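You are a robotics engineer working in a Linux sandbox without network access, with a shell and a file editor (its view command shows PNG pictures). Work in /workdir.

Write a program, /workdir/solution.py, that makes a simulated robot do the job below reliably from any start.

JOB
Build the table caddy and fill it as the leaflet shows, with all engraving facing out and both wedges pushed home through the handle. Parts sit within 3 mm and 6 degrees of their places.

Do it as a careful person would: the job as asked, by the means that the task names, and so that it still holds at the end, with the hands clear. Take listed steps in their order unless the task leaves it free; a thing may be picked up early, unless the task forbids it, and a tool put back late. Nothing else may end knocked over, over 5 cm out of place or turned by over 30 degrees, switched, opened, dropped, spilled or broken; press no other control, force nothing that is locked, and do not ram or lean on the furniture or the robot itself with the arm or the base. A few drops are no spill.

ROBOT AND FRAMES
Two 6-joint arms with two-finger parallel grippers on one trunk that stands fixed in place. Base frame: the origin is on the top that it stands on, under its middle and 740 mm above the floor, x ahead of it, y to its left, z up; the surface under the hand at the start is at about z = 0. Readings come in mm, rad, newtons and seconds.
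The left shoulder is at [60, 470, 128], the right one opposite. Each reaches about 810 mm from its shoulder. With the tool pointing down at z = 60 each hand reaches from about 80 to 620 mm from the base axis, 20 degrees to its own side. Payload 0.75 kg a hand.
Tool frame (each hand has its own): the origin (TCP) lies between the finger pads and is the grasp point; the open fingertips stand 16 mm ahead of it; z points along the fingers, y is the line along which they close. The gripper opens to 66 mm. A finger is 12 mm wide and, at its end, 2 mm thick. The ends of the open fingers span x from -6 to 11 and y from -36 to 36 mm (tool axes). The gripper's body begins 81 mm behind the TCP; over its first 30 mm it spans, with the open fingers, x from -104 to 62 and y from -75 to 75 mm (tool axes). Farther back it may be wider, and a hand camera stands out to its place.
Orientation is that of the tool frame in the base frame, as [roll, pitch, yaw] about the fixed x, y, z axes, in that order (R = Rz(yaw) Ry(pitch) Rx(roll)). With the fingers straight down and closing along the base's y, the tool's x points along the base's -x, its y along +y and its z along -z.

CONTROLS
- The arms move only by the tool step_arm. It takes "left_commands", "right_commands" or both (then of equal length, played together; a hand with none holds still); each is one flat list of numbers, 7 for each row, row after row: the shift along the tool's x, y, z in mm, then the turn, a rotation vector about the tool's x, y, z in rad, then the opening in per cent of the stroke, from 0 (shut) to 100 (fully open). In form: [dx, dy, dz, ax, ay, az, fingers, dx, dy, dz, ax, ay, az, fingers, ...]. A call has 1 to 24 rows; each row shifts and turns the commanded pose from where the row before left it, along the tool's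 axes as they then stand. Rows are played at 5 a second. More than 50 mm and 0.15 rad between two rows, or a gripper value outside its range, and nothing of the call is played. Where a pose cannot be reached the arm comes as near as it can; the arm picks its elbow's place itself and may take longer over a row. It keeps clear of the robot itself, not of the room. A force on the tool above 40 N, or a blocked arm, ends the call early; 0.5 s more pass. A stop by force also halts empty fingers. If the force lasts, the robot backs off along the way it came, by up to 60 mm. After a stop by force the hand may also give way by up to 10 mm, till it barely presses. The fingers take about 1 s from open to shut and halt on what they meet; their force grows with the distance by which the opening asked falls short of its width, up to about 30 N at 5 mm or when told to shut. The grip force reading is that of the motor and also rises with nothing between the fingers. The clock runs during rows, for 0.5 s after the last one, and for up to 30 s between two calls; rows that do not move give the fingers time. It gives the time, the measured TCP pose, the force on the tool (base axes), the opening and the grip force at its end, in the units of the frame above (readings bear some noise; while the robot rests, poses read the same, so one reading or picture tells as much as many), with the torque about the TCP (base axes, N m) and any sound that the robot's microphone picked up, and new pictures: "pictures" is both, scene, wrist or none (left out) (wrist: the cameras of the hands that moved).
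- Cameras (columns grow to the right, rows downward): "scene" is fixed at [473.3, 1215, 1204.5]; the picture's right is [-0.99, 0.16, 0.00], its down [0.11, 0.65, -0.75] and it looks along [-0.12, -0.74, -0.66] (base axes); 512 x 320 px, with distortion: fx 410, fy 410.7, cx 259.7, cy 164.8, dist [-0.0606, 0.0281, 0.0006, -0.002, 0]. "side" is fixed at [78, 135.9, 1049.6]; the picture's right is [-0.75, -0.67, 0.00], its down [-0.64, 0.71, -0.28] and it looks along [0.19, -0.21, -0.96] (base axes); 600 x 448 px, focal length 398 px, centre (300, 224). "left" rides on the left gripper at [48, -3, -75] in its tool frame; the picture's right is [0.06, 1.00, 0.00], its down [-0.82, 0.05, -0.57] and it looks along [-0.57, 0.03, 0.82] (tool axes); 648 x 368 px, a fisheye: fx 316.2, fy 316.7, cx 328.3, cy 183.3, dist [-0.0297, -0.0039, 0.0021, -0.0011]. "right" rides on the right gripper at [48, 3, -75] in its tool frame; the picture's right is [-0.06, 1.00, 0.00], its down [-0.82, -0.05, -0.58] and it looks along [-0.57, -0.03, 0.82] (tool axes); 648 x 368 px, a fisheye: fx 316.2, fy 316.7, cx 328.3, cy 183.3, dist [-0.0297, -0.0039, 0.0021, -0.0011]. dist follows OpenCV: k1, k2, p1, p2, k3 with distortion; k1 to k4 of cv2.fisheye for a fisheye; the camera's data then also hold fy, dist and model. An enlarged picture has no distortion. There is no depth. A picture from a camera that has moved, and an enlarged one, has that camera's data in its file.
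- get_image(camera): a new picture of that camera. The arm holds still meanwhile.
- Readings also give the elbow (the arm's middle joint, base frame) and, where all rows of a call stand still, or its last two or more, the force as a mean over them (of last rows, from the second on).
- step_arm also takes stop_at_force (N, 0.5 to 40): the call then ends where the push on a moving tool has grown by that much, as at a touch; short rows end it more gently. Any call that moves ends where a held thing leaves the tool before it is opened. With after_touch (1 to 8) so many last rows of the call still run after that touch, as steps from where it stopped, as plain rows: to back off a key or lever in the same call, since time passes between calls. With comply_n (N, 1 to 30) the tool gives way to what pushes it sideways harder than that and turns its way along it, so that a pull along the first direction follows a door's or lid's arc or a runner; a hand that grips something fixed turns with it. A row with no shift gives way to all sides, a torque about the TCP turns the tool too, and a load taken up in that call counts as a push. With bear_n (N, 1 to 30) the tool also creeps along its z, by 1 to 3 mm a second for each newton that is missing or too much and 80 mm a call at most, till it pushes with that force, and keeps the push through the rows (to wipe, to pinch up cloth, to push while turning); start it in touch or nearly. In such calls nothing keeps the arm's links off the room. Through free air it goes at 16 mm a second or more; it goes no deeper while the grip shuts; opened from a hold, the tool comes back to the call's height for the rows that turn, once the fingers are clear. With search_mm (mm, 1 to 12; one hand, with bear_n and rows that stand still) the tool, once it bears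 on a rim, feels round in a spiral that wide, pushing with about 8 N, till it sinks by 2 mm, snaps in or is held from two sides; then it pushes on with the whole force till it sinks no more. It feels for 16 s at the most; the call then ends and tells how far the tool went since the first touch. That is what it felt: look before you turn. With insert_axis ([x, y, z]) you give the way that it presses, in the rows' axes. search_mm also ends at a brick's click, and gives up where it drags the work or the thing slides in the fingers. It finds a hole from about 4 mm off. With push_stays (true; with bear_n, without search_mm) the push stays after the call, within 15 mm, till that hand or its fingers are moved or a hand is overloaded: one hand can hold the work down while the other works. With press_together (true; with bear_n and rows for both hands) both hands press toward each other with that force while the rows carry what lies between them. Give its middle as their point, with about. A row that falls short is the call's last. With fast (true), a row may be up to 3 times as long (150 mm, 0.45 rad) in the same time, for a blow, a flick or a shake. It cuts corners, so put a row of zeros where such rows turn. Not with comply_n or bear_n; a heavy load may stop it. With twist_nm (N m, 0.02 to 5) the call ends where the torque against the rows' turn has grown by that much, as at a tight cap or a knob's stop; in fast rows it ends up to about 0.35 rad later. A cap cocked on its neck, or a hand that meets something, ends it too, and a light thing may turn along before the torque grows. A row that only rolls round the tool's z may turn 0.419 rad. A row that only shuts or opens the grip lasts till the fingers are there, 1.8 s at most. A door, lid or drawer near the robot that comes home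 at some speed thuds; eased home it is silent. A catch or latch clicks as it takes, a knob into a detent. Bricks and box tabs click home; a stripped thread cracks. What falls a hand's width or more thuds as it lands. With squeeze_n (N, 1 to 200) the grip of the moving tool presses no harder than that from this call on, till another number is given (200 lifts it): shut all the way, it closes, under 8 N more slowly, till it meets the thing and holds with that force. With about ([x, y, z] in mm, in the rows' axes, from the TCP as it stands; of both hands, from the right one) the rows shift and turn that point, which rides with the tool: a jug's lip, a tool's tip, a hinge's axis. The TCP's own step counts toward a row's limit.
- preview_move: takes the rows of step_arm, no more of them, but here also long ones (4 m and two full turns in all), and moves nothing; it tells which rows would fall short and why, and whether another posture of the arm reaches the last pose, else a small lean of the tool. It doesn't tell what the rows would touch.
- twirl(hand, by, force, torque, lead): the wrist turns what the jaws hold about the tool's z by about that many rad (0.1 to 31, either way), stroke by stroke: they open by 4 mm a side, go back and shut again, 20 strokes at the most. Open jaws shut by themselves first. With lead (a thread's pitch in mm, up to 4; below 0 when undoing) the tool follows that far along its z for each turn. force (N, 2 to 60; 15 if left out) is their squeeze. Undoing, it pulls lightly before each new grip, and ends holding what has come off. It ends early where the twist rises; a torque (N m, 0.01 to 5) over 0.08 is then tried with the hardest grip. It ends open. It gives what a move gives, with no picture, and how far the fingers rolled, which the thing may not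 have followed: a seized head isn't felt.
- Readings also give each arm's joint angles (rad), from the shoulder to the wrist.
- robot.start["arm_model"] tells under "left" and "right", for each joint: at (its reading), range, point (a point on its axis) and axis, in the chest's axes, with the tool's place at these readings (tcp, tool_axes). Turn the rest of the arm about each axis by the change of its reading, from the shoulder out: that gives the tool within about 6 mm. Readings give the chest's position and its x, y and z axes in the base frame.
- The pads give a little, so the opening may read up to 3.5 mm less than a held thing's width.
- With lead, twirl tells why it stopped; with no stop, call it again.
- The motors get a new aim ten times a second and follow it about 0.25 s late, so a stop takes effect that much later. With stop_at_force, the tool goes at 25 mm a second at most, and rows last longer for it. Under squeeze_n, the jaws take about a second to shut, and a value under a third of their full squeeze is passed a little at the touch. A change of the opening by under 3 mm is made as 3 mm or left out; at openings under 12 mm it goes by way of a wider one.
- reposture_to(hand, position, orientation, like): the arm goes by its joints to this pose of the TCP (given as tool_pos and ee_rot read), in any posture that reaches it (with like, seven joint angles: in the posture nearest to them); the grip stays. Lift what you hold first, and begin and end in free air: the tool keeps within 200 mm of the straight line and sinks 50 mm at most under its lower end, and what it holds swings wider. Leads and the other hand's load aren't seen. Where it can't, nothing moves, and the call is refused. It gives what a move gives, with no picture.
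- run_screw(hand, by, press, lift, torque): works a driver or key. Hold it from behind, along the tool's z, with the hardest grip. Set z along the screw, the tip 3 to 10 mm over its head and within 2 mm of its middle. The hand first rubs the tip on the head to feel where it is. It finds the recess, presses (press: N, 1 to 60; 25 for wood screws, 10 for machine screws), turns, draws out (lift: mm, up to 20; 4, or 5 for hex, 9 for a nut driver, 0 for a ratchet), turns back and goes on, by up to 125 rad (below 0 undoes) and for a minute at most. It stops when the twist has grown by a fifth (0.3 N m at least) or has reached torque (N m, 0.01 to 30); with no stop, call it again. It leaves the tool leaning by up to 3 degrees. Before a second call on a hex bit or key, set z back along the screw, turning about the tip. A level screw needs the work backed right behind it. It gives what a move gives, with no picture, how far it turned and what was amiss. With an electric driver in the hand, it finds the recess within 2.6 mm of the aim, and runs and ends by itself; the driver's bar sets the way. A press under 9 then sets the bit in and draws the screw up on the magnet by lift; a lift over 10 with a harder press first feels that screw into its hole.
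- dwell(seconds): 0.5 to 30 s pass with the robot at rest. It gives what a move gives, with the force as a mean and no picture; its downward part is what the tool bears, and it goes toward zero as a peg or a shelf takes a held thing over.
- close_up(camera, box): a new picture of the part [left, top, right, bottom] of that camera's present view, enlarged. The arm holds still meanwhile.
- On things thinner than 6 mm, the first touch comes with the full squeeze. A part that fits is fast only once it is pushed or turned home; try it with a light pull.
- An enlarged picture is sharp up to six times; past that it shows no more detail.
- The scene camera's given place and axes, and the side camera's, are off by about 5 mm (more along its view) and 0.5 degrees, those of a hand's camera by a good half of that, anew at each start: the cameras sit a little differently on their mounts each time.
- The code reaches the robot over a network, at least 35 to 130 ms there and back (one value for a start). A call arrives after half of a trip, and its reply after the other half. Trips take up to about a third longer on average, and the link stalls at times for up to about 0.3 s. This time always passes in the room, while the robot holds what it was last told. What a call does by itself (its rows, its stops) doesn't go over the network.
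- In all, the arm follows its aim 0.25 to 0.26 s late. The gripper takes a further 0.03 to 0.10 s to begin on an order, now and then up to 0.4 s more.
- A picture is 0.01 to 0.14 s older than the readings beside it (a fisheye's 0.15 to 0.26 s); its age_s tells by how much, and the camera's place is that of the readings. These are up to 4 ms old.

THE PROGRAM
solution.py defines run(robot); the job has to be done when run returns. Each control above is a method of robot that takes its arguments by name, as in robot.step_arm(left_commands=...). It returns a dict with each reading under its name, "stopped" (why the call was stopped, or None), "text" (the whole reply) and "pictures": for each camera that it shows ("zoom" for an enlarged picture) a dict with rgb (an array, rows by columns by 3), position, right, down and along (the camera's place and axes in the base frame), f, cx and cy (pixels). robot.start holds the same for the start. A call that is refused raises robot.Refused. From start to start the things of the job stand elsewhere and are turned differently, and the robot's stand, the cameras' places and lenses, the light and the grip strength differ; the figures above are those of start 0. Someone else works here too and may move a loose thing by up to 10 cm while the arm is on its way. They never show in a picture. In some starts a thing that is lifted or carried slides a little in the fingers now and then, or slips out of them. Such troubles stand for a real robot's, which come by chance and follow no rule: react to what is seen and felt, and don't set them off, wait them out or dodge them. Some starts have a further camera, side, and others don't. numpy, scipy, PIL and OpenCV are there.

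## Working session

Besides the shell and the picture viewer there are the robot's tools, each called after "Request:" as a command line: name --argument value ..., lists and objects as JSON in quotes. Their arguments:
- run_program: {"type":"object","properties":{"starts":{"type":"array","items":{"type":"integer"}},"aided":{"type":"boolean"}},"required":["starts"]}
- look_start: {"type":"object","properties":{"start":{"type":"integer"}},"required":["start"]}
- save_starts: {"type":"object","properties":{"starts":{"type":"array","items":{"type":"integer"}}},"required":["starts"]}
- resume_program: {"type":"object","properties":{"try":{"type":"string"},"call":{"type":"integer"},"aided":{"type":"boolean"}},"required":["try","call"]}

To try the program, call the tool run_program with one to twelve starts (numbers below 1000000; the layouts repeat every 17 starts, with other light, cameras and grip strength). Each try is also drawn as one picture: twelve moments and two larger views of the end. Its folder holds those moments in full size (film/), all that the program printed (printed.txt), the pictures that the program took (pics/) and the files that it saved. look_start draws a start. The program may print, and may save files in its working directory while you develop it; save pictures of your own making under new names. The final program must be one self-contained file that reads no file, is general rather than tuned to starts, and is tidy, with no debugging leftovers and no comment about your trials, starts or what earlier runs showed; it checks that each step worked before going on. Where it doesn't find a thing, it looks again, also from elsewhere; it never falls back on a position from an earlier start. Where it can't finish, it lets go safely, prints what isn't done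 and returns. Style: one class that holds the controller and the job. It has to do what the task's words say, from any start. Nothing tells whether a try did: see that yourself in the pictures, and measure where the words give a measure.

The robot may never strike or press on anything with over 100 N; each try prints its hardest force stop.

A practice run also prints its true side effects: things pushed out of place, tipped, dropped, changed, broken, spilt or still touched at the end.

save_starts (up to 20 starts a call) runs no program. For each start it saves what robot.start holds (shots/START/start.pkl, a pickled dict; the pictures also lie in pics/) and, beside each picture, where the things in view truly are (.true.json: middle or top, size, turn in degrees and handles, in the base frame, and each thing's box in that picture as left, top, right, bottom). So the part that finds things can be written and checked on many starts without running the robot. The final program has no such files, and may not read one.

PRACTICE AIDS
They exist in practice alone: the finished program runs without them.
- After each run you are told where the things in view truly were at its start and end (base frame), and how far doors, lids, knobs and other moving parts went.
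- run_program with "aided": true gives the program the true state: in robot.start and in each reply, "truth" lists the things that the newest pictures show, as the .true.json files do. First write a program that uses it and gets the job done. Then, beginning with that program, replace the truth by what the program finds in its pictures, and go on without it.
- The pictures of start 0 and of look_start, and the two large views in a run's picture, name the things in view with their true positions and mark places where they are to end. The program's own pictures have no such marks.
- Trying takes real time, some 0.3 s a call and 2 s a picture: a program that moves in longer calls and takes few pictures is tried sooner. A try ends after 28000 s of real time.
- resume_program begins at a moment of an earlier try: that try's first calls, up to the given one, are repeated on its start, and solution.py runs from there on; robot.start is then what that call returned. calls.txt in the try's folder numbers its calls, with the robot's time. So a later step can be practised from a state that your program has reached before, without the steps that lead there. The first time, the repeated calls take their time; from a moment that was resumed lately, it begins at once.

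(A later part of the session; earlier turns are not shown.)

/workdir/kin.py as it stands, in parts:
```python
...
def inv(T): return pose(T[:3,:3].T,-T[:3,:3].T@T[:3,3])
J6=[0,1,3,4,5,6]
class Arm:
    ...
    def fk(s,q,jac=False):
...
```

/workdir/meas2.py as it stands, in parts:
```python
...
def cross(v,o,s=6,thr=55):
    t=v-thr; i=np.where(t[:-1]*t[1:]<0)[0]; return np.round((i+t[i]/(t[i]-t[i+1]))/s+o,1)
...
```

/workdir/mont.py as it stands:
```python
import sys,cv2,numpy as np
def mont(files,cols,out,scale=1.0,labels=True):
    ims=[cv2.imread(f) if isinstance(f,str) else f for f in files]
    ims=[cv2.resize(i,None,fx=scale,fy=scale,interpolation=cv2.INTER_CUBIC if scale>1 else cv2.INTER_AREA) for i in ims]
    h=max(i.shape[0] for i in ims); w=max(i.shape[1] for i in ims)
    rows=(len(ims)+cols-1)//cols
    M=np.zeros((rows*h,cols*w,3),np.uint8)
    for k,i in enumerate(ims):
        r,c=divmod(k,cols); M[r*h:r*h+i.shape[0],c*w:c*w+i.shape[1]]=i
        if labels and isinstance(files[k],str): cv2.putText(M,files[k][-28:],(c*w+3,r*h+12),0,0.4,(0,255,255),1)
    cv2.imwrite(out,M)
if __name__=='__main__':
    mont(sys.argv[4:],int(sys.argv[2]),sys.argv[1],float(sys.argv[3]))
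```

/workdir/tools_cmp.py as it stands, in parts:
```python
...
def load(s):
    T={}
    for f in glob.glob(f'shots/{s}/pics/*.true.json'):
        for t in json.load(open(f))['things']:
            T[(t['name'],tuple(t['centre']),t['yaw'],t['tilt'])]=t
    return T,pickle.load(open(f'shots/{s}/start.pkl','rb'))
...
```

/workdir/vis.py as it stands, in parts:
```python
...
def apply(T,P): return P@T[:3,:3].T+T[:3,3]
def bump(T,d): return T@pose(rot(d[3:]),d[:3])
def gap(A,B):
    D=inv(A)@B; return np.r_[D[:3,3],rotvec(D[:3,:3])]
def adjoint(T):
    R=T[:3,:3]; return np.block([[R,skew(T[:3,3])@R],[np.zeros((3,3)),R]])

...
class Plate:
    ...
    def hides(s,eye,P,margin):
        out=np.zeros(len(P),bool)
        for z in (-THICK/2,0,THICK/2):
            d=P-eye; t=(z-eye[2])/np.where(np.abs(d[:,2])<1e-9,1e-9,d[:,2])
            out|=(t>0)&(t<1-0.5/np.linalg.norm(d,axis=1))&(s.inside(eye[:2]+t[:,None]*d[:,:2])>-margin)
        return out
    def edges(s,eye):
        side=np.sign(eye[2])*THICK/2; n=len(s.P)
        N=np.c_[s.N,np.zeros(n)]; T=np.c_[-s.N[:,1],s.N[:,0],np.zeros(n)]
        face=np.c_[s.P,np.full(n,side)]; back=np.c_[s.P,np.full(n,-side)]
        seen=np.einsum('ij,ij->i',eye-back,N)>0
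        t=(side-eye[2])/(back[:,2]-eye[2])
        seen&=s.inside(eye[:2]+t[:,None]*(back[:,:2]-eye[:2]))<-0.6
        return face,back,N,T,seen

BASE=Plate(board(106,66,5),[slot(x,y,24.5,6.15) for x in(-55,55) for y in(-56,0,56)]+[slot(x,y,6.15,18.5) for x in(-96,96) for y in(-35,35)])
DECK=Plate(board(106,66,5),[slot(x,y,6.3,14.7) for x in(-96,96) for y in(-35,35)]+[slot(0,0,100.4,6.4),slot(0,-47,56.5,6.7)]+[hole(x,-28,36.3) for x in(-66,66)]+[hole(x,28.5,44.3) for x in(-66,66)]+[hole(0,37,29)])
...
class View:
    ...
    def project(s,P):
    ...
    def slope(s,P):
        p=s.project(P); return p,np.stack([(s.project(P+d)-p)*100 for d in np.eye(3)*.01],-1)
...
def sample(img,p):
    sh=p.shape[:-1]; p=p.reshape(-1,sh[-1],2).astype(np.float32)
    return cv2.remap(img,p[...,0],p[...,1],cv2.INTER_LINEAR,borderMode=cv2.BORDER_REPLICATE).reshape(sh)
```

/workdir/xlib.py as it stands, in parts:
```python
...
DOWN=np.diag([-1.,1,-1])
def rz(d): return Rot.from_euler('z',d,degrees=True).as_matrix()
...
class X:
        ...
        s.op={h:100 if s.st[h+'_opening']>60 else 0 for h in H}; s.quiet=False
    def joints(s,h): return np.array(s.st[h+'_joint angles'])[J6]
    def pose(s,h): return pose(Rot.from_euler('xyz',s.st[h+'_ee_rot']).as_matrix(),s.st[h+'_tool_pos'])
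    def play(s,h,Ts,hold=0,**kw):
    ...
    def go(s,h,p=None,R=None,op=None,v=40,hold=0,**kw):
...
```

View /workdir/v/a.png

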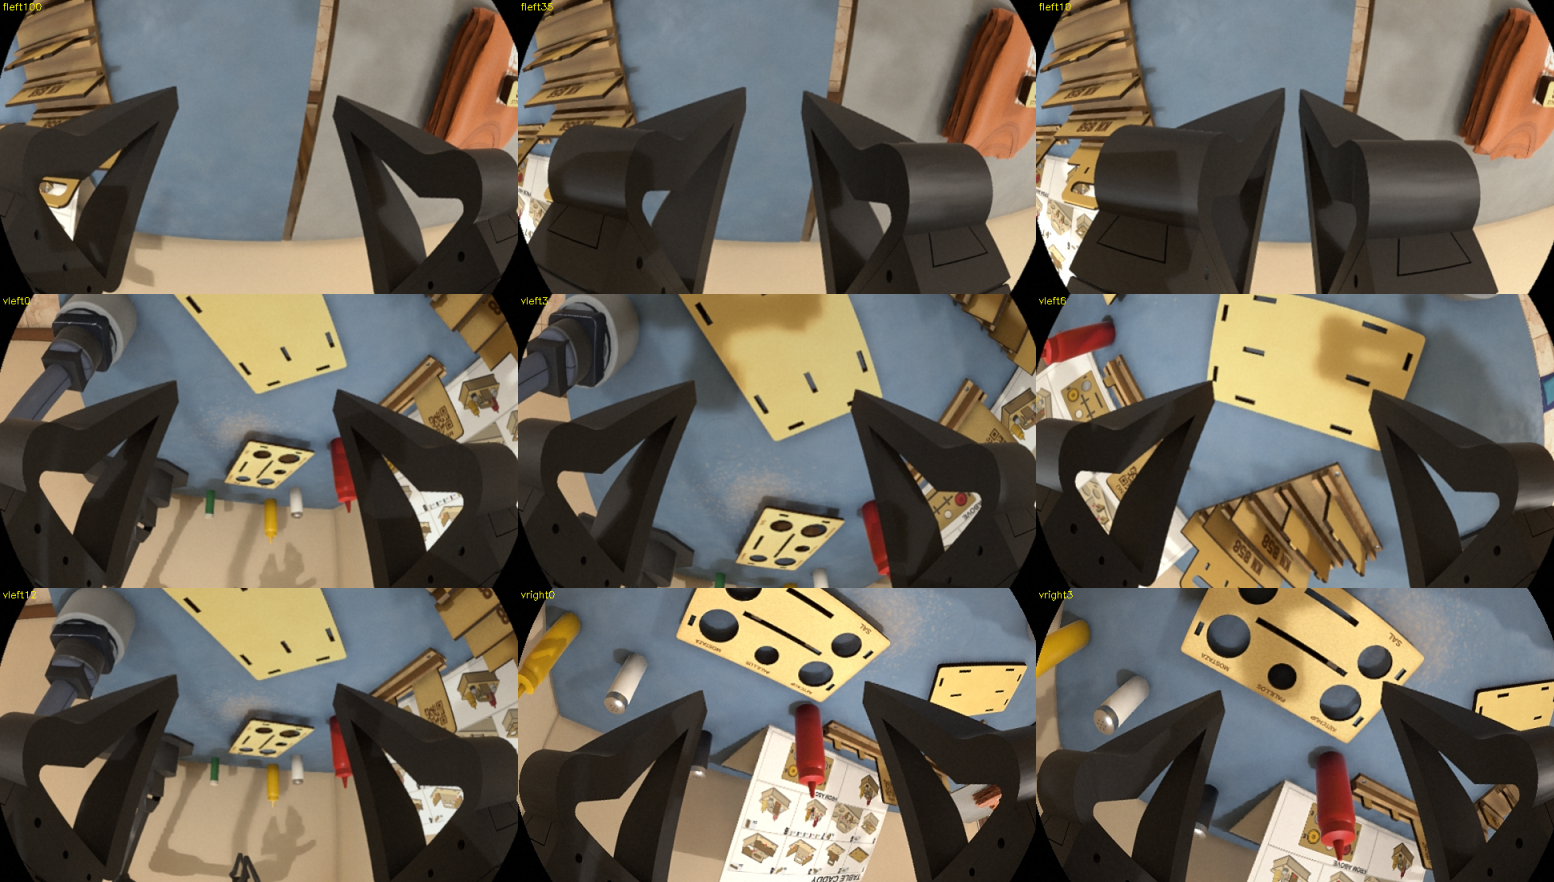

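```bash
cd /workdir && cat >> vis.py <<'EOF'
OFF=-0.5

def outline_points(view,cam,bodies,hidden=None,stride=1):
    """visible edge samples: list per body of (P,T,N,kind,idx) in the body's frame"""
    out={}
    for name,(m,T) in bodies.items():
        eye=apply(inv(T),cam[:3,3])
        face,back,N,Tg,seen=m.edges(eye)
        n=len(face); idx=np.arange(n)
        P=np.vstack([face,back[seen]]); N=np.vstack([N,N[seen]]); Tg=np.vstack([Tg,Tg[seen]])
        kind=np.r_[np.where(np.einsum('ij,ij->i',eye-face,N[:n])>0,0,1),np.full(seen.sum(),2)]; idx=np.r_[idx,idx[seen]]
        W=apply(T,P); C=apply(inv(cam),W); p=view.project(C); h,w=view.rgb.shape[:2]
        ok=(C[:,2]>5)&(p[:,0]>3)&(p[:,0]<w-4)&(p[:,1]>3)&(p[:,1]<h-4)
        for other,(m2,T2) in bodies.items():
            if other!=name and ok.any():
                Ti=inv(T2); ok[ok]&=~m2.hides(apply(Ti,cam[:3,3]),apply(Ti,W[ok]),0.5)
        if hidden is not None and ok.any(): ok[ok]&=~hidden(cam[:3,3],W[ok])
        k=np.flatnonzero(ok)[::stride]
        if len(k): out[name]=(P[k],Tg[k],N[k],kind[k],idx[k])
    return out
def lines(view,D,P,Tg,N):
    """D: body in camera. pixel, unit normal (outward), d(normal shift)/d(camera point), camera points"""
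    C=apply(D,P); p,S=view.slope(C)
    t=np.einsum('nij,nj->ni',S,Tg@D[:3,:3].T); n=np.c_[t[:,1],-t[:,0]]; n/=np.linalg.norm(n,axis=1)[:,None]+1e-9
    g=np.einsum('ni,nij->nj',n,S); s=np.sign(np.einsum('nj,nj->n',g,N@D[:3,:3].T))[:,None]
    return p,n*s,g*s,C
def seek(view,p,n,kind,reach):
    t=np.arange(-reach-1.5,reach+1.6,0.5); q=p[:,None]+t[None,:,None]*n[:,None]
    w=sample(view.wood,q); l=sample(view.light,q)
    gw=(w[:,:-2]-w[:,2:])/(w[:,:-2]+w[:,2:]).clip(60)*2; gl=(l[:,2:]-l[:,:-2])/(l[:,:-2]+l[:,2:]).clip(40)*2
    raw=np.where(kind[:,None]==2,l[:,2:]-l[:,:-2],w[:,:-2]-w[:,2:])
    G=np.where(kind[:,None]==2,gl,gw)
    peak=(raw[:,1:-1]>=raw[:,:-2])&(raw[:,1:-1]>raw[:,2:])&(raw[:,1:-1]>3)
    t=t[2:-2]; score=np.where(peak,np.minimum(G[:,1:-1],0.3),0)*np.exp(-0.5*(t/(0.7*reach))**2)
    j=score.argmax(1); i=np.arange(len(p)); a,b,c=raw[i,j],raw[i,j+1],raw[i,j+2]
    d=t[j]+0.25*(a-c)/np.minimum(a-2*b+c,-1e-6)
    return d,np.where(score[i,j]>0,np.clip(G[i,j+1]/0.15,0,1),0)
def chamfer(view):
    if not hasattr(view,'_dt'):
        w=view.wood; gx=cv2.Sobel(w,cv2.CV_32F,1,0)/8; gy=cv2.Sobel(w,cv2.CV_32F,0,1)/8
        e=cv2.Canny((gx*16).astype(np.int16),(gy*16).astype(np.int16),64,128,L2gradient=True)>0
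        a=np.arctan2(-gy,-gx)/(2*np.pi)*16
        view._dt=np.stack([cv2.distanceTransform((~(e&(np.abs((a-k+8)%16-8)<0.9))).astype(np.uint8),cv2.DIST_L2,3) for k in range(16)])
    return view._dt
def draw(view,cam,bodies,hidden=None,scale=1,im=None):
    if im is None: im=cv2.resize(view.rgb[...,::-1],None,fx=scale,fy=scale,interpolation=cv2.INTER_CUBIC)
    for name,(P,Tg,N,kind,idx) in outline_points(view,cam,bodies,hidden).items():
        p=(view.project(apply(inv(cam)@bodies[name][1],P))+0.5)*scale-0.5
        for q,k in zip(p,kind): cv2.circle(im,tuple(np.round(q*16).astype(int).tolist()),12,[(0,0,255),(255,0,255),(0,255,0)][k],-1,cv2.LINE_AA,4)
    return im

from scipy.spatial import ConvexHull
def box(x0,x1,y0,y1,z0,z1): return [(x,y,z) for x in(x0,x1) for y in(y0,y1) for z in(z0,z1)]
def hull(pts): return np.unique(np.round(ConvexHull(np.array(pts,float)).equations,6),axis=0)
def crosses(H,eye,P,margin):
    a=H[:,:3]@eye+H[:,3]-margin; b=P@H[:,:3].T+H[:,3]-margin
    t=a/np.where(np.abs(a-b)<1e-9,1e-9,a-b)
    return (np.where(a>b,t,0).max(1)<np.where(a<b,t,1).min(1).clip(None,1))
FINGER=hull(box(-3,8,0,2,16,16)+box(-26,32,5,29,-40,-58))
def fingers_hide(tool,opening,eye,P,margin=2):
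    Ti=inv(tool); e=apply(Ti,eye); Q=apply(Ti,P); out=np.zeros(len(P),bool)
    for s in(1,-1):
        f=lambda X:X*[1,s,1]-[0,opening/2,0]
        out|=crosses(FINGER,f(e),f(Q),margin)
    return out
EOF
cat > cal1.py <<'EOF'
import pickle,sys,time
from vis import *
from xlib import rz,DOWN
from mont import mont
np.set_printoptions(precision=2,suppress=True,linewidth=170)
rng=np.random.default_rng(0)
def fitcam(v,cam,bodies,hidden,cov,coarse=True):
    prior=cam.copy(); info=np.linalg.inv(cov)
    if coarse:
        pts=outline_points(v,cam,bodies,hidden,2); ps=[];ns=[];Js=[]
        for nme,(P,Tg,N,kind,idx) in pts.items():
            k=kind<2; p,n,g,C=lines(v,inv(cam)@bodies[nme][1],P[k],Tg[k],N[k]); _,S=v.slope(C)
            Js.append(np.concatenate([-S,np.cross(S,C[:,None])],2)); ps.append(p); ns.append(n)
        if not ps: return None
        p=np.vstack(ps); n=np.vstack(ns); J=np.vstack(Js); b=np.round(np.arctan2(n[:,1],n[:,0])/(2*np.pi)*16).astype(int)%16
        dt=chamfer(v); mu=np.zeros(6); S=cov; h,w=dt.shape[1:]
        for tau in (14,10,7,5,3):
            X=rng.multivariate_normal(mu,S,1500); q=p+(X@J.reshape(-1,6).T).reshape(len(X),-1,2)
            c=np.minimum(dt[b,q[...,1].clip(0,h-1).astype(int),q[...,0].clip(0,w-1).astype(int)],tau).mean(1)
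            top=X[np.argsort(c)[:25]]; mu=top[:5].mean(0); S=np.cov(top.T)+cov*0.002
        cam=bump(cam,mu)
    bias=0
    for reach in (8,6,4,3,2,2):
        pts=outline_points(v,cam,bodies,hidden); A=[];r=[];W=[]
        for nme,(P,Tg,N,kind,idx) in pts.items():
            p,n,g,C=lines(v,inv(cam)@bodies[nme][1],P,Tg,N); d,w=seek(v,p,n,kind,reach)
            sg=np.where(kind==2,-1,1)
            A.append(np.c_[-g,np.cross(g,C),sg]); r.append(d); W.append(w*np.where(kind==2,0.3,1))
        if not A: return None
        A=np.vstack(A); r=np.concatenate(r); W=np.concatenate(W); x=np.r_[np.zeros(6),bias]
        I=np.zeros((7,7)); I[:6,:6]=info; I[6,6]=4; x0=np.r_[gap(cam,prior),0]
        for it in range(4):
            w=W/(1+((r-A@x)/(reach*0.25))**2)**2
            H=A.T@(A*w[:,None])+I; x=np.linalg.solve(H,A.T@(w*r)+I@x0)
        cam=bump(cam,x[:6]); bias=x[6]
    e=r-A@x; good=(W>0)&(np.abs(e)<1)
    return cam,np.linalg.inv(H)[:6,:6],len(r),good.mean(),np.sqrt((e[good]**2).mean()),bias
if __name__=='__main__':
  TR={1:((211,57,-91),(265,-240)),4:((196,42,-44),(315,-290)),24:((195,27,-22),(315,-240)),28:((209,40,-124),(265,-240))}
  res={}
  for s,(b,d) in TR.items():
    L=pickle.load(open(f'runs/009_start{s}/log.pkl','rb')); ims=[]
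    for pic in L:
        if pic['tag'][0]!='v': continue
        h=pic['cam']; v=View(pic); st=pic['state']
        tool=pose(Rot.from_euler('xyz',st[h+'_ee_rot']).as_matrix(),st[h+'_tool_pos'])
        B={'base':(BASE,pose(rz(b[2]),(b[0],b[1],7.65)))} if h=='left' else {'deck':(DECK,pose(rz(-90),(*d,22.85)))}
        mount=inv(tool)@v.read
        hid=lambda eye,P:np.zeros(len(P),bool)
        cov=np.diag(np.r_[[6]*3,[0.05]*3]**2.)
        t=time.time(); r=fitcam(v,v.read,B,lambda e,P:fingers_hide(tool,66,e,P),cov)
        if r is None: continue
        T2=r[0]@inv(mount); hid=lambda e,P:fingers_hide(T2,66,e,P)
        r=fitcam(v,r[0],B,hid,cov,False); T2=r[0]@inv(mount); g=gap(tool,T2)
        if s==4: print(s,pic['tag'],g[:3],np.degrees(g[3:]),np.array(r[2:]),np.sqrt(np.diag(r[1]))[:3],round(time.time()-t,2))
        res[s,pic['tag']]=dict(cam=r[0],cov=r[1],n=r[2],good=r[3],mount=mount,tool=tool,q=np.array(st[h+'_joint angles'])[J6],qc=pic['qcmd'][h],h=h)
        im=draw(v,r[0],B,hid); cv2.putText(im,f"{pic['tag']} {r[3]:.2f}",(3,12),0,0.5,(0,255,255),1); ims.append(im)
    mont(ims,5,f'v/c{s}.png',0.6)
  pickle.dump(res,open('v/cal1.pkl','wb'))
EOF
python3 cal1.py
```

```text
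4 vleft0 [-11.34  -8.14  -3.57] [-0.63 -3.92  1.85] [320.     0.92   0.17   0.33] [1.67 1.29 0.7 ] 0.18
4 vleft1 [-10.61  -8.23  -2.9 ] [-0.97 -3.98  1.62] [336.     0.91   0.24   0.36] [1.44 1.1  0.49] 0.19
4 vleft2 [-11.71  -8.07  -3.22] [-0.98 -3.88  1.65] [337.     0.92   0.24   0.36] [1.42 1.1  0.5 ] 0.17
4 vleft3 [-11.51  -7.95  -2.64] [-1.27 -3.84  1.3 ] [311.     0.86   0.17   0.41] [1.83 1.17 0.46] 0.18
4 vleft4 [ -1.4  -13.2   -3.26] [ 1.84 -3.68  1.65] [340.     0.92   0.23   0.37] [1.18 1.05 0.52] 0.2
4 vleft5 [ 8.42 -9.84 -2.65] [ 3.74 -1.96  1.65] [429.     0.88   0.22   0.35] [1.2  1.02 0.32] 0.2
4 vleft6 [14.69  2.14 -2.44] [3.98 1.36 1.62] [423.     0.86   0.22   0.38] [1.16 0.98 0.35] 0.18
4 vleft7 [ -1.6  -12.52  -3.06] [ 1.87 -3.78  1.62] [347.     0.92   0.23   0.35] [1.14 1.01 0.48] 0.18
4 vleft8 [-15.42   1.48  -3.28] [-3.23 -2.14  1.63] [409.     0.86   0.19   0.39] [1.3  0.84 0.36] 0.19
4 vleft9 [-11.2   12.37  -3.12] [-3.15  1.17  1.54] [379.     0.85   0.2    0.37] [1.34 1.03 0.41] 0.2
4 vleft10 [-2.56 17.3  -3.19] [-1.81  3.39  1.52] [312.     0.9    0.19   0.38] [1.72 1.37 0.48] 0.17
4 vleft11 [-15.78   1.56  -3.3 ] [-3.18 -2.04  1.7 ] [412.     0.86   0.2    0.39] [1.25 0.85 0.35] 0.18
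4 vleft12 [-11.69  -9.07  -4.01] [-0.16 -3.94  2.17] [329.     0.93   0.18   0.3 ] [1.32 1.08 0.63] 0.18
4 vleft13 [-12.35 -12.19  -4.4 ] [ 1.08 -4.09  2.85] [375.     0.85   0.23   0.26] [1.3  1.16 0.79] 0.21
4 vleft14 [-11.98  -6.55  -3.97] [-0.87 -4.11  1.52] [345.     0.91   0.19   0.29] [1.17 1.03 0.6 ] 0.21
4 vleft15 [-11.09  -7.53  -3.34] [-0.93 -3.86  1.68] [337.     0.91   0.23   0.35] [1.45 1.09 0.5 ] 0.18
4 vright0 [ 0.91 -1.   -0.57] [ 1.41 -0.43 -2.05] [723.     0.82   0.22   0.32] [0.96 0.84 0.28] 0.25
4 vright1 [ 1.03 -1.06 -0.13] [ 1.51 -0.43 -1.9 ] [678.     0.85   0.22   0.27] [0.78 0.75 0.23] 0.23
4 vright2 [ 0.65 -0.81 -0.06] [ 1.58 -0.4  -1.9 ] [679.     0.84   0.23   0.3 ] [0.78 0.76 0.23] 0.23
4 vright3 [ 0.69 -0.92  0.44] [ 1.57 -0.52 -1.63] [628.     0.86   0.2    0.23] [0.78 0.84 0.25] 0.23
4 vright4 [ 0.18 -0.38 -0.02] [ 1.18  0.59 -1.86] [562.     0.87   0.23   0.25] [0.87 0.86 0.31] 0.21
4 vright5 [ 0.12 -0.59 -0.29] [ 0.46  1.33 -1.92] [571.     0.88   0.23   0.33] [1.01 0.75 0.3 ] 0.22
4 vright6 [ 0.06 -1.39  0.25] [-0.63  1.03 -1.87] [614.     0.88   0.21   0.21] [0.87 1.01 0.37] 0.24
4 vright7 [ 0.41 -0.66  0.05] [ 1.31  0.62 -1.93] [559.     0.86   0.22   0.27] [0.89 0.87 0.31] 0.22
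4 vright8 [ 1.27 -0.7  -0.04] [ 1.01 -1.28 -1.9 ] [669.     0.84   0.22   0.23] [0.86 0.65 0.28] 0.22
4 vright9 [ 1.19 -1.47  0.05] [-0.26 -1.53 -1.95] [596.     0.83   0.22   0.25] [1.   0.96 0.3 ] 0.21
4 vright10 [ 1.14 -1.8   0.23] [-0.99 -0.99 -1.96] [530.     0.9    0.19   0.22] [1.01 0.95 0.33] 0.21
4 vright11 [ 1.32 -0.62 -0.05] [ 1.04 -1.29 -1.89] [678.     0.83   0.22   0.25] [0.85 0.64 0.27] 0.24
4 vright12 [ 0.43 -1.95 -0.71] [ 1.55 -0.88 -2.19] [748.     0.89   0.27   0.27] [0.72 0.64 0.23] 0.25
4 vright13 [ 0.38 -0.88 -0.48] [ 1.31 -0.77 -2.21] [786.     0.89   0.25   0.25] [0.64 0.59 0.2 ] 0.25
4 vright14 [ 0.46 -1.2  -0.46] [ 1.26 -0.69 -2.26] [780.     0.88   0.24   0.22] [0.62 0.61 0.2 ] 0.23
4 vright15 [ 1.1  -0.71  0.08] [ 1.53 -0.45 -1.91] [680.     0.84   0.21   0.25] [0.78 0.75 0.23] 0.22
```

View /workdir/v/c4.png

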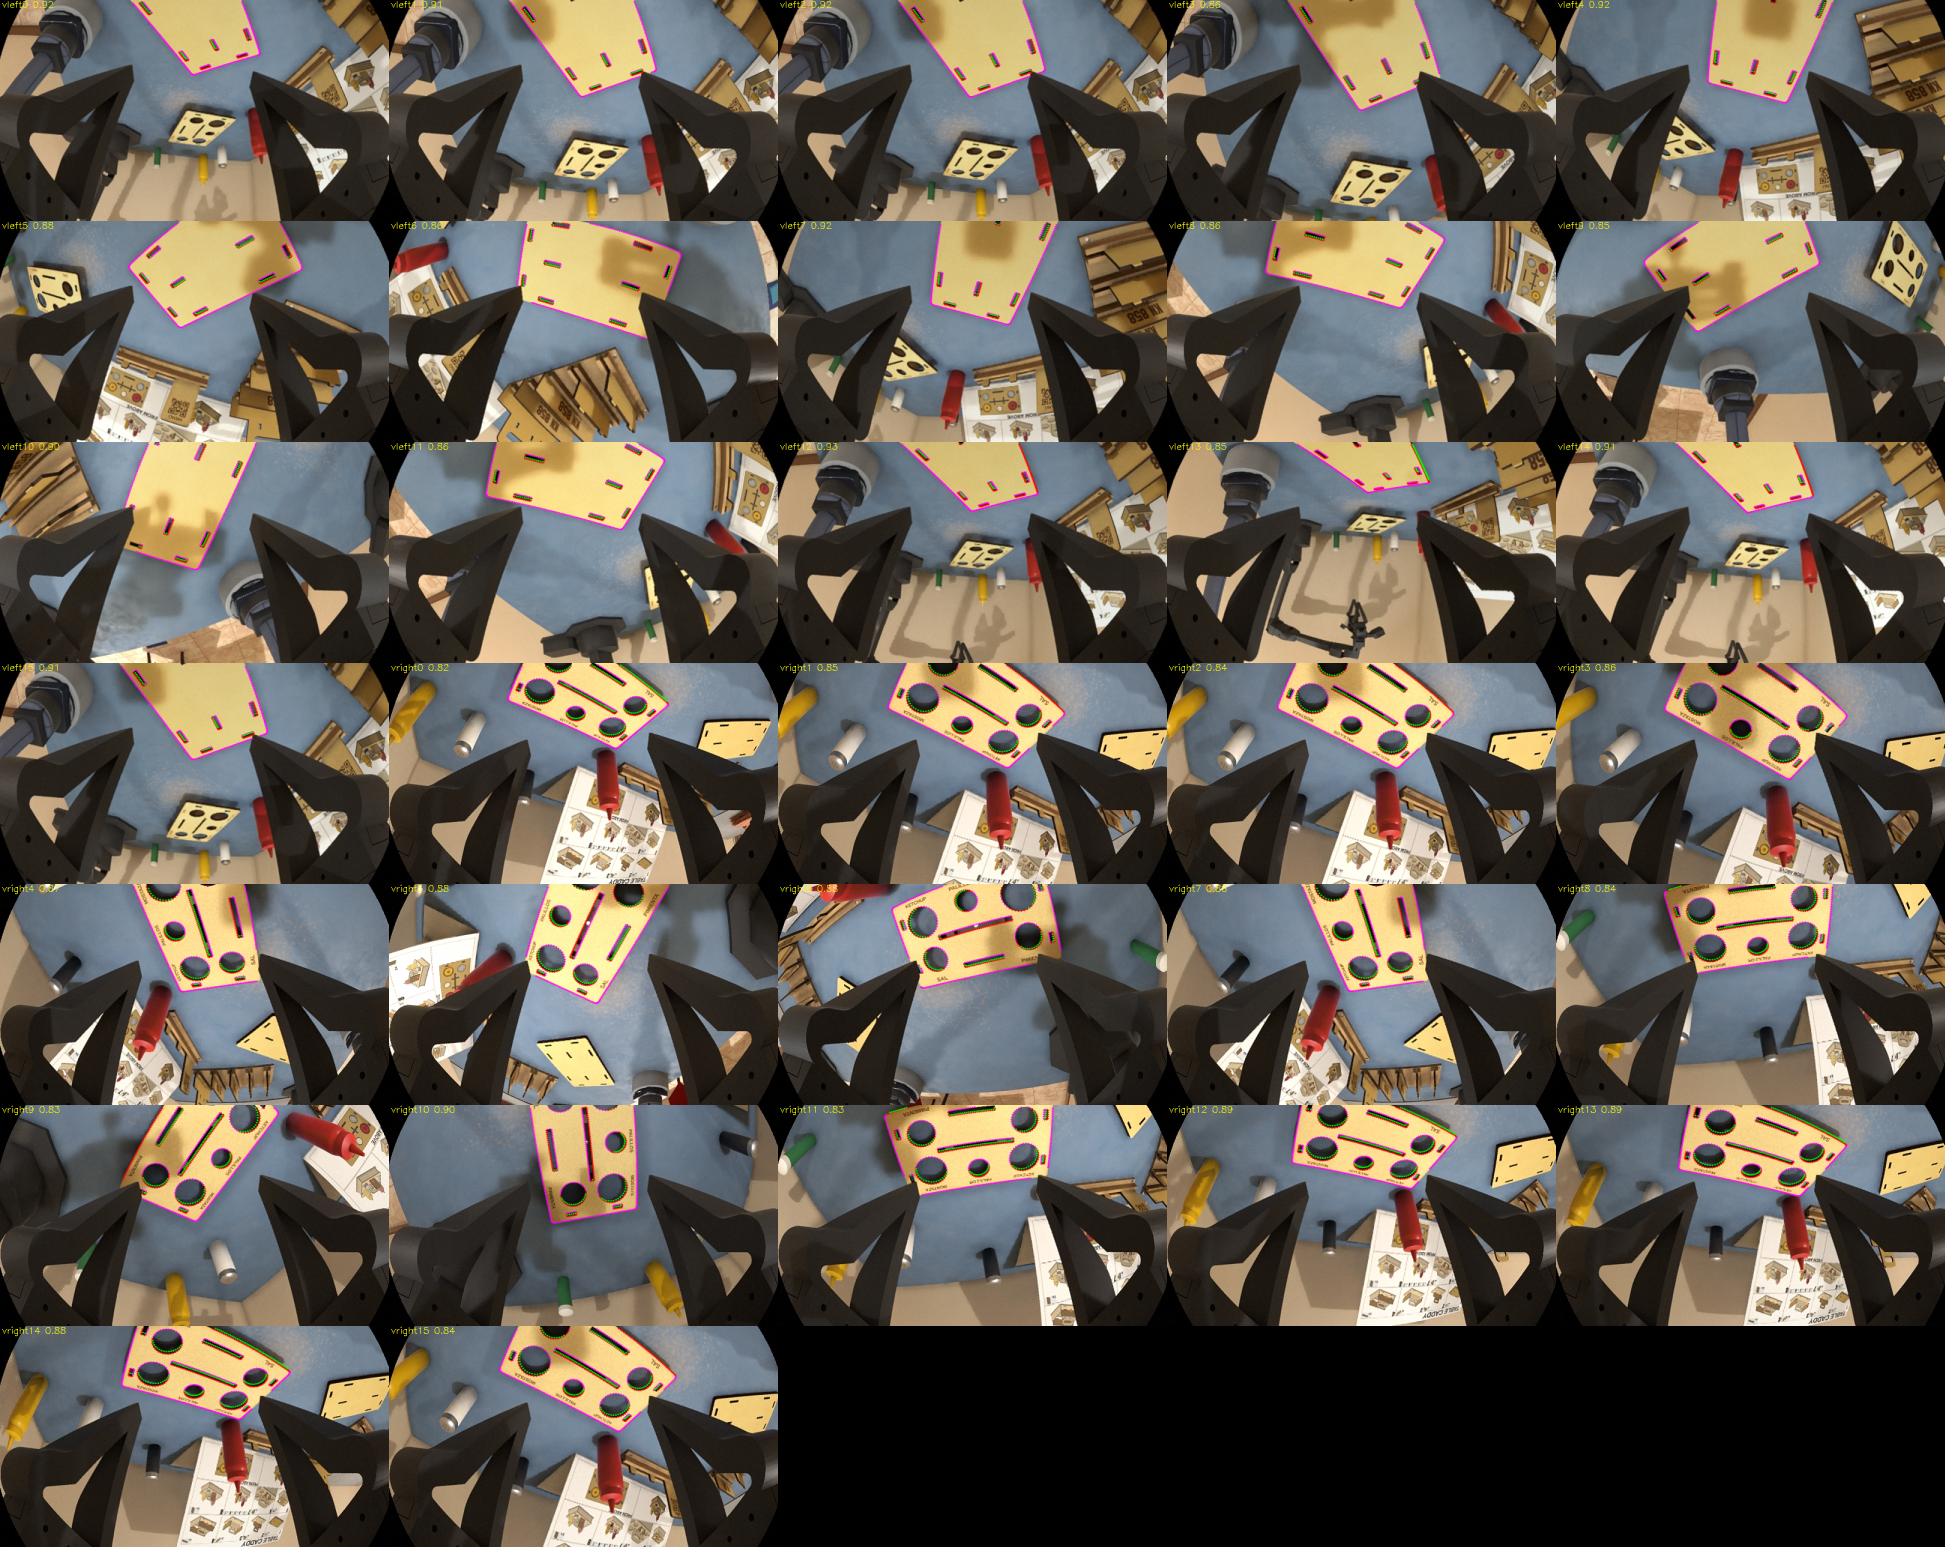

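```bash
cd /workdir && cat > cal2.py <<'EOF'
import pickle
from vis import *
np.set_printoptions(precision=2,suppress=True,linewidth=170)
res=pickle.load(open('v/cal1.pkl','rb'))
for s in (1,4,24,28):
  st=pickle.load(open(f'shots/{s}/start.pkl','rb'))
  for h in ('left','right'):
    arm=Arm(st,h); R=[r for k,r in res.items() if k[0]==s and r['h']==h and r['good']>0.6]
    for variant in ('off','off+back'):
        A=[];y=[];Ws=[]
        for r in R:
            T,J=arm.fk(r['q'],True); cam=r['tool']@r['mount']; Rc=cam[:3,:3]
            Jc=np.vstack([Rc.T@(J[:3]+np.cross(J[3:].T,cam[:3,3]-T[:3,3]).T),Rc.T@J[3:]])
            Jo=adjoint(inv(cam))@adjoint(pose(None,(250,0,0)))
            back=np.sign(r['qc']-r['q'])
            A.append(np.c_[Jc,np.eye(6),Jo[:,[0,1,5]],Jc*back,Jc*J[2]/300]); y.append(gap(cam,r['cam'])); Ws.append(np.linalg.inv(r['cov']*0.1+np.diag([.2]*3+[.0005]*3)**2))
        pr=np.r_[[.04]*6,[3]*3,[.006]*3,1,2,.008,[.01 if 'back' in variant else 1e-7]*6,[.01]*6]
        H=np.diag(pr**-2.); b=0
        for a,yy,W in zip(A,y,Ws): H=H+a.T@W@a; b=b+a.T@W@yy
        x=np.linalg.solve(H,b); e=np.array([yy-a@x for a,yy in zip(A,y)])
        print(s,h,len(R),variant,'rms',e[:,:3].std(0),np.degrees(e[:,3:].std(0)))
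        print('    off',np.degrees(x[:6]),'mount',x[6:9],np.degrees(x[9:12]),'sag',np.degrees(x[21:]), 'back' if 'back' in variant else '',np.degrees(x[15:21]) if 'back' in variant else '')
EOF
python3 cal2.py
```

```text
1 left 16 off rms [0.6  0.23 0.21] [0.05 0.09 0.04]
    off [ 0.36 -0.19 -0.57 -1.05  0.29 -0.9 ] mount [ 1.24 -2.39 -0.73] [-0.31  0.19  0.11] sag [ 0.   -0.41 -0.29  0.09 -0.18  0.  ]  
1 left 16 off+back rms [0.61 0.22 0.19] [0.05 0.09 0.03]
    off [ 0.37 -0.23 -0.66 -0.99  0.31 -0.9 ] mount [ 1.24 -2.43 -0.65] [-0.32  0.19  0.11] sag [ 0.   -0.44 -0.35  0.09 -0.14  0.  ] back [ 0.01 -0.01  0.   -0.06  0.    0.01]
1 right 16 off rms [0.62 1.29 1.04] [0.12 0.33 0.23]
    off [ 0.19  2.77  2.22  0.86 -1.35 -1.46] mount [ 2.12 -1.12  5.01] [-0.38 -0.05 -0.07] sag [ 0.    2.72  2.03  0.66 -0.65  0.01]  
1 right 16 off+back rms [0.62 1.25 0.94] [0.14 0.33 0.21]
    off [ 0.11  3.49  2.41  0.82 -1.33 -1.43] mount [ 2.13 -1.08  4.88] [-0.34 -0.05 -0.05] sag [ 0.    3.95  1.9   0.6  -0.77  0.  ] back [ 0.01  0.11 -0.01 -0.03 -0.02 -0.07]
4 left 16 off rms [0.95 0.39 0.56] [0.11 0.32 0.1 ]
    off [ 2.15 -4.02  0.22 -1.82 -3.24  0.5 ] mount [ 2.82 -0.76  2.58] [-0.07 -0.22 -0.26] sag [ 0.   -2.12 -0.26  0.12 -1.32  0.  ]  
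4 left 16 off+back rms [0.73 0.41 0.52] [0.09 0.3  0.08]
    off [ 2.16 -3.08  0.37 -1.78 -3.3   0.38] mount [ 2.59 -0.33  1.91] [-0.12 -0.22 -0.25] sag [ 0.   -1.62  0.04  0.07 -1.29 -0.  ] back [ 0.1  -0.   -0.04  0.02 -0.05 -0.04]
4 right 16 off rms [0.33 0.19 0.14] [0.05 0.07 0.05]
    off [ 0.58 -0.59 -0.35 -1.53  0.06 -1.33] mount [-1.41 -1.95  1.58] [-0.15 -0.06 -0.06] sag [ 0.   -0.56 -0.02  2.7  -0.75  0.  ]  
4 right 16 off+back rms [0.31 0.17 0.15] [0.05 0.07 0.05]
    off [ 0.62 -0.61 -0.41 -1.57  0.06 -1.29] mount [-1.34 -1.95  1.55] [-0.15 -0.06 -0.05] sag [ 0.   -0.58 -0.07  2.19 -0.75  0.  ] back [-0.01 -0.01 -0.01 -0.05 -0.   -0.02]
24 left 16 off rms [0.61 0.34 0.19] [0.08 0.13 0.11]
    off [-0.97 -1.24 -0.07  2.72  0.72  0.1 ] mount [-2.65 -3.68  1.87] [-0.14  0.06  0.07] sag [ 0.   -0.57 -0.02 -0.15 -0.79  0.01]  
24 left 16 off+back rms [0.59 0.35 0.17] [0.07 0.13 0.11]
    off [-0.96 -1.09 -0.27  2.55  0.72  0.12] mount [-2.61 -3.53  1.7 ] [-0.14  0.06  0.06] sag [ 0.   -0.5  -0.18 -0.11 -0.5   0.  ] back [ 0.02 -0.04 -0.03  0.16 -0.04  0.03]
24 right 16 off rms [0.57 0.74 0.62] [0.13 0.28 0.29]
    off [-0.22  4.83  0.72  0.94  0.02 -1.09] mount [-2.15  3.23 -8.92] [0.08 0.13 0.12] sag [0.   3.11 0.06 5.23 1.7  0.02]  
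24 right 16 off+back rms [0.65 0.5  0.36] [0.11 0.22 0.25]
    off [0.78 1.48 0.16 0.69 1.27 0.58] mount [-1.89 -1.   -3.02] [0.07 0.13 0.  ] sag [ 0.    1.05 -0.28  5.39 -0.3   0.01] back [ 0.47 -0.01 -0.07 -0.03  0.01 -0.1 ]
28 left 16 off rms [0.38 0.53 0.23] [0.11 0.05 0.06]
    off [-0.69 -1.51  0.93  3.2  -1.21  1.32] mount [ 2.61 -1.29  4.7 ] [ 0.09 -0.06 -0.07] sag [ 0.   -0.32  0.54  0.04 -1.2   0.  ]  
28 left 16 off+back rms [0.37 0.53 0.23] [0.1  0.05 0.06]
    off [-0.68 -1.52  0.82  3.01 -1.11  1.25] mount [ 2.6  -1.35  4.77] [ 0.09 -0.06 -0.06] sag [ 0.   -0.34  0.47  0.03 -1.17  0.  ] back [ 0.02 -0.    0.01  0.19 -0.07 -0.08]
28 right 16 off rms [1.1  1.56 1.26] [0.15 0.67 0.76]
    off [ 2.37  6.23  3.89 -1.72 -3.87 -0.16] mount [  1.82  14.75 -23.34] [-0.33 -0.1   0.02] sag [ 0.    4.66  0.77 16.11  3.28  0.04]  
28 right 16 off+back rms [0.75 1.52 1.11] [0.12 0.71 0.58]
    off [ 0.68  5.49  2.96 -2.02 -3.72 -2.6 ] mount [  1.57  14.4  -23.04] [-0.19  0.02 -0.08] sag [ 0.    4.74 -0.6   5.65  2.8   0.03] back [ 0.06  0.12 -0.06 -0.93 -0.04 -0.42]
```

```bash
cd /workdir
cat > solution.py <<'EOF'
import sys,os
sys.path.insert(0,'/workdir')
from xlib import *
def run(robot):
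  x=X(robot); x.quiet=True; rng=np.random.default_rng(1); L=[]
  x.go('right',[300,-300,300],DOWN)
  h='left'; A=x.arm[h]
  x.go(h,[225,0,200],DOWN,hold=2)
  q0=x.q[h].copy()
  def to(q,hold=0):
    x.play(h,[A.fk(q)],hold); L.append((x.st['time'],q.copy(),x.joints(h),np.array(x.st[h+'_wrist_force']),x.pose(h)))
  try:
    for sg,n in ((1,14),(-1,22),(1,16)):
      q=x.q[h].copy()
      for i in range(n):
        q=q+sg*np.radians([.08,.08,.1,.2,.2,.2]); to(q)
      to(q,5); to(q,10)
    for i in range(60):
      to(q0+rng.normal(size=6)*np.radians([.6,.6,.8,1.5,1.5,1.5]))
  finally: pickle.dump(L,open('fr.pkl','wb'))
  print(x.st['text'])
EOF
```

```text
(no output)
```

Request:
run_program --starts '[4,1]' --aided true

```text
start 4: the program ran to its end; ended at 112 s after 120 calls; force stops 0; side effects: none; picture: runs/010_start4/film.png
truly, at the start (base frame, mm): caddy base middle [196.0, 42.0, 5.0], turned -44.0 degrees; caddy end wall middle [240.0, 245.0, 40.0], turned -90.0 degrees; engraved caddy wall middle [350.0, 245.0, 37.0], turned -90.0 degrees; caddy end wall middle [295.0, 245.0, 40.0], turned -90.0 degrees; engraved caddy wall middle [405.0, 245.0, 37.0], turned -90.0 degrees; caddy handle middle [460.0, 245.0, 75.0], turned -90.0 degrees; ketchup bottle middle [431.0, -167.0, 73.0], turned 90.0 degrees; mustard bottle middle [441.0, -569.0, 73.0], turned -69.0 degrees; salt shaker middle [469.0, -442.0, 44.0], turned 102.0 degrees; pepper shaker middle [592.0, -287.0, 44.0], turned 18.0 degrees; toothpick dispenser middle [239.0, -550.0, 44.0], turned -49.0 degrees; caddy deck middle [315.0, -290.0, 23.0], turned -90.0 degrees; caddy wedge middle [445.0, -37.0, 24.0], turned -90.0 degrees; caddy wedge middle [445.0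, -102.0, 24.0], turned -90.0 degrees; menu plaque middle [445.0, 50.0, 64.0], turned -90.0 degrees; caddy leaflet middle [601.0, 2.0, 133.0], turned -94.0 degrees
truly, at the end (base frame, mm): caddy base middle [196.0, 42.0, 5.0], turned -44.0 degrees; caddy end wall middle [240.0, 245.0, 40.0], turned -90.0 degrees; engraved caddy wall middle [350.0, 245.0, 37.0], turned -90.0 degrees; caddy end wall middle [295.0, 245.0, 40.0], turned -90.0 degrees; engraved caddy wall middle [405.0, 245.0, 37.0], turned -90.0 degrees; caddy handle middle [460.0, 245.0, 75.0], turned -90.0 degrees; ketchup bottle middle [431.0, -167.0, 73.0], turned 90.0 degrees; mustard bottle middle [441.0, -569.0, 73.0], turned -69.0 degrees; salt shaker middle [469.0, -442.0, 44.0], turned 102.0 degrees; pepper shaker middle [592.0, -287.0, 44.0], turned 18.0 degrees; toothpick dispenser middle [239.0, -550.0, 44.0], turned -49.0 degrees; caddy deck middle [315.0, -290.0, 23.0], turned -90.0 degrees; caddy wedge middle [445.0, -37.0, 24.0], turned -90.0 degrees; caddy wedge middle [445.0, -102.0, 24.0], turned -90.0 degrees; menu plaque middle [445.0, 50.0, 64.0], turned -90.0 degrees; caddy leaflet middle [601.0, 2.0, 133.0], turned -94.0 degrees
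time: 112.1
left_tool_pos: [227.8, 4.6, 193.2]
left_ee_rot: [3.1, 0.023, 3.131]
left_wrist_force: [2.2, -8.1, 2.0]
left_torque: [0.12, -0.02, 0.06]
left_opening: 65.9
left_gripper_force: 0.0
left_joint angles: [1.239, 0.531, 0.0, 0.92, -0.035, 1.723, 1.223]
left_elbow: [125.9, 277.9, 357.0]
right_tool_pos: [299.2, -301.0, 300.0]
right_ee_rot: [3.136, 0.0, 3.142]
right_wrist_force: [0.6, -0.2, -0.1]
right_torque: [-0.04, -0.01, -0.02]
right_opening: 65.9
right_gripper_force: 0.0
right_joint angles: [0.613, -0.197, 0.0, 1.546, 0.005, 1.789, 0.611]
right_elbow: [60.0, -469.9, 434.0]
left joints allow a turn about the tool's z of: [4.189, -1.745]
chest position: [-0.0, 0.1, 128.0]
chest axes: [[1.0, 0.0, 0.0], [0.0, 1.0, 0.0], [0.0, 0.0, 1.0]]

start 1: the program ran to its end; ended at 111 s after 120 calls; force stops 0; side effects: none; picture: runs/010_start1/film.png
truly, at the start (base frame, mm): caddy base middle [211.0, 57.0, 5.0], turned -91.0 degrees; caddy end wall middle [190.0, 295.0, 40.0], turned -90.0 degrees; engraved caddy wall middle [300.0, 295.0, 37.0], turned -90.0 degrees; caddy end wall middle [245.0, 295.0, 40.0], turned -90.0 degrees; engraved caddy wall middle [355.0, 295.0, 37.0], turned -90.0 degrees; caddy handle middle [410.0, 295.0, 75.0], turned -90.0 degrees; ketchup bottle middle [502.0, -330.0, 73.0], turned -72.0 degrees; mustard bottle middle [496.0, -191.0, 73.0], turned 78.0 degrees; salt shaker middle [458.0, -467.0, 44.0], turned -108.0 degrees; pepper shaker middle [393.0, -265.0, 44.0], turned -115.0 degrees; toothpick dispenser middle [105.0, -142.0, 44.0], turned -102.0 degrees; caddy deck middle [265.0, -240.0, 23.0], turned -90.0 degrees; caddy wedge middle [395.0, 13.0, 24.0], turned -90.0 degrees; caddy wedge middle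 [395.0, -52.0, 24.0], turned -90.0 degrees; menu plaque middle [395.0, 100.0, 64.0], turned -90.0 degrees; caddy leaflet middle [549.0, 89.0, 133.0], turned -90.0 degrees
truly, at the end (base frame, mm): caddy base middle [211.0, 57.0, 5.0], turned -91.0 degrees; caddy end wall middle [190.0, 295.0, 40.0], turned -90.0 degrees; engraved caddy wall middle [300.0, 295.0, 37.0], turned -90.0 degrees; caddy end wall middle [245.0, 295.0, 40.0], turned -90.0 degrees; engraved caddy wall middle [355.0, 295.0, 37.0], turned -90.0 degrees; caddy handle middle [410.0, 295.0, 75.0], turned -90.0 degrees; ketchup bottle middle [502.0, -330.0, 73.0], turned -72.0 degrees; mustard bottle middle [496.0, -191.0, 73.0], turned 78.0 degrees; salt shaker middle [458.0, -467.0, 44.0], turned -108.0 degrees; pepper shaker middle [393.0, -265.0, 44.0], turned -115.0 degrees; toothpick dispenser middle [105.0, -142.0, 44.0], turned -102.0 degrees; caddy deck middle [265.0, -240.0, 23.0], turned -90.0 degrees; caddy wedge middle [395.0, 13.0, 24.0], turned -90.0 degrees; caddy wedge middle [395.0, -52.0, 24.0], turned -90.0 degrees; menu plaque middle [395.0, 100.0, 64.0], turned -90.0 degrees; caddy leaflet middle [549.0, 89.0, 133.0], turned -90.0 degrees
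time: 110.9
left_tool_pos: [226.0, 4.1, 194.6]
left_ee_rot: [3.104, 0.026, 3.132]
left_wrist_force: [3.2, -8.2, 2.7]
left_torque: [0.05, -0.02, 0.08]
left_opening: 65.9
left_gripper_force: 0.0
left_joint angles: [1.243, 0.527, 0.0, 0.922, -0.037, 1.721, 1.227]
left_elbow: [124.9, 278.1, 356.9]
right_tool_pos: [300.2, -301.1, 300.5]
right_ee_rot: [3.136, 0.0, 3.138]
right_wrist_force: [0.6, 0.6, 0.4]
right_torque: [0.01, 0.0, 0.0]
right_opening: 65.9
right_gripper_force: 0.1
right_joint angles: [0.609, -0.194, 0.0, 1.543, 0.005, 1.792, 0.613]
right_elbow: [59.9, -469.9, 433.9]
left joints allow a turn about the tool's z of: [4.189, -1.745]
chest position: [0.1, 0.0, 128.0]
chest axes: [[1.0, 0.0, 0.0], [0.0, 1.0, 0.0], [0.0, 0.0, 1.0]]
```

```bash
cd /workdir && python3 -c "import matplotlib; print(matplotlib.__version__)"; cat > plot.py <<'EOF'
import numpy as np,cv2
def plot(series,w=520,h=260,title=''):
    im=np.full((h,w,3),255,np.uint8); X=np.concatenate([s[0] for s in series]); Y=np.concatenate([s[1] for s in series])
    x0,x1,y0,y1=X.min(),X.max()+1e-9,Y.min(),Y.max()+1e-9
    for (x,y,*r),c in zip(series,[(255,0,0),(0,0,255),(0,150,0),(0,0,0),(200,0,200),(0,150,200)]):
        p=np.c_[45+(np.array(x)-x0)/(x1-x0)*(w-55),h-20-(np.array(y)-y0)/(y1-y0)*(h-40)].astype(np.int32)
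        if not r: cv2.polylines(im,[p],False,c,1,cv2.LINE_AA)
        for q in p: cv2.circle(im,tuple(q.tolist()),2,c,-1)
    for t,o in ((f'{y1:.2f}',(0,25)),(f'{y0:.2f}',(0,h-20)),(f'{x0:.2f}',(40,h-4)),(f'{x1:.2f}',(w-50,h-4)),(title,(w//2-40,12))): cv2.putText(im,t,o,0,0.4,(0,0,0),1)
    return im
EOF
cat > t.py <<'EOF'
import pickle,numpy as np
from plot import plot
from mont import mont
ims=[]
D=[pickle.load(open(f'runs/010_start{s}/fr.pkl','rb')) for s in (4,1)]
for part in (0,1):
 for j in range(6):
    S=[]
    for L in D:
        c=np.degrees([l[1][j] for l in L]); q=np.degrees([l[2][j] for l in L])
        S.append((c[:58],(c-q)[:58]) if part==0 else (np.diff(q)[58:],(c-q)[59:],1))
    ims.append(plot(S,title=f'joint {j} '+('cmd-q vs cmd' if part==0 else 'cmd-q vs dq')))
mont(ims,3,'v/a.png')
EOF
python3 t.py
```

```text
Traceback (most recent call last):
  File "<string>", line 1, in <module>
    import matplotlib; print(matplotlib.__version__)
    ^^^^^^^^^^^^^^^^^
ModuleNotFoundError: No module named 'matplotlib'
```

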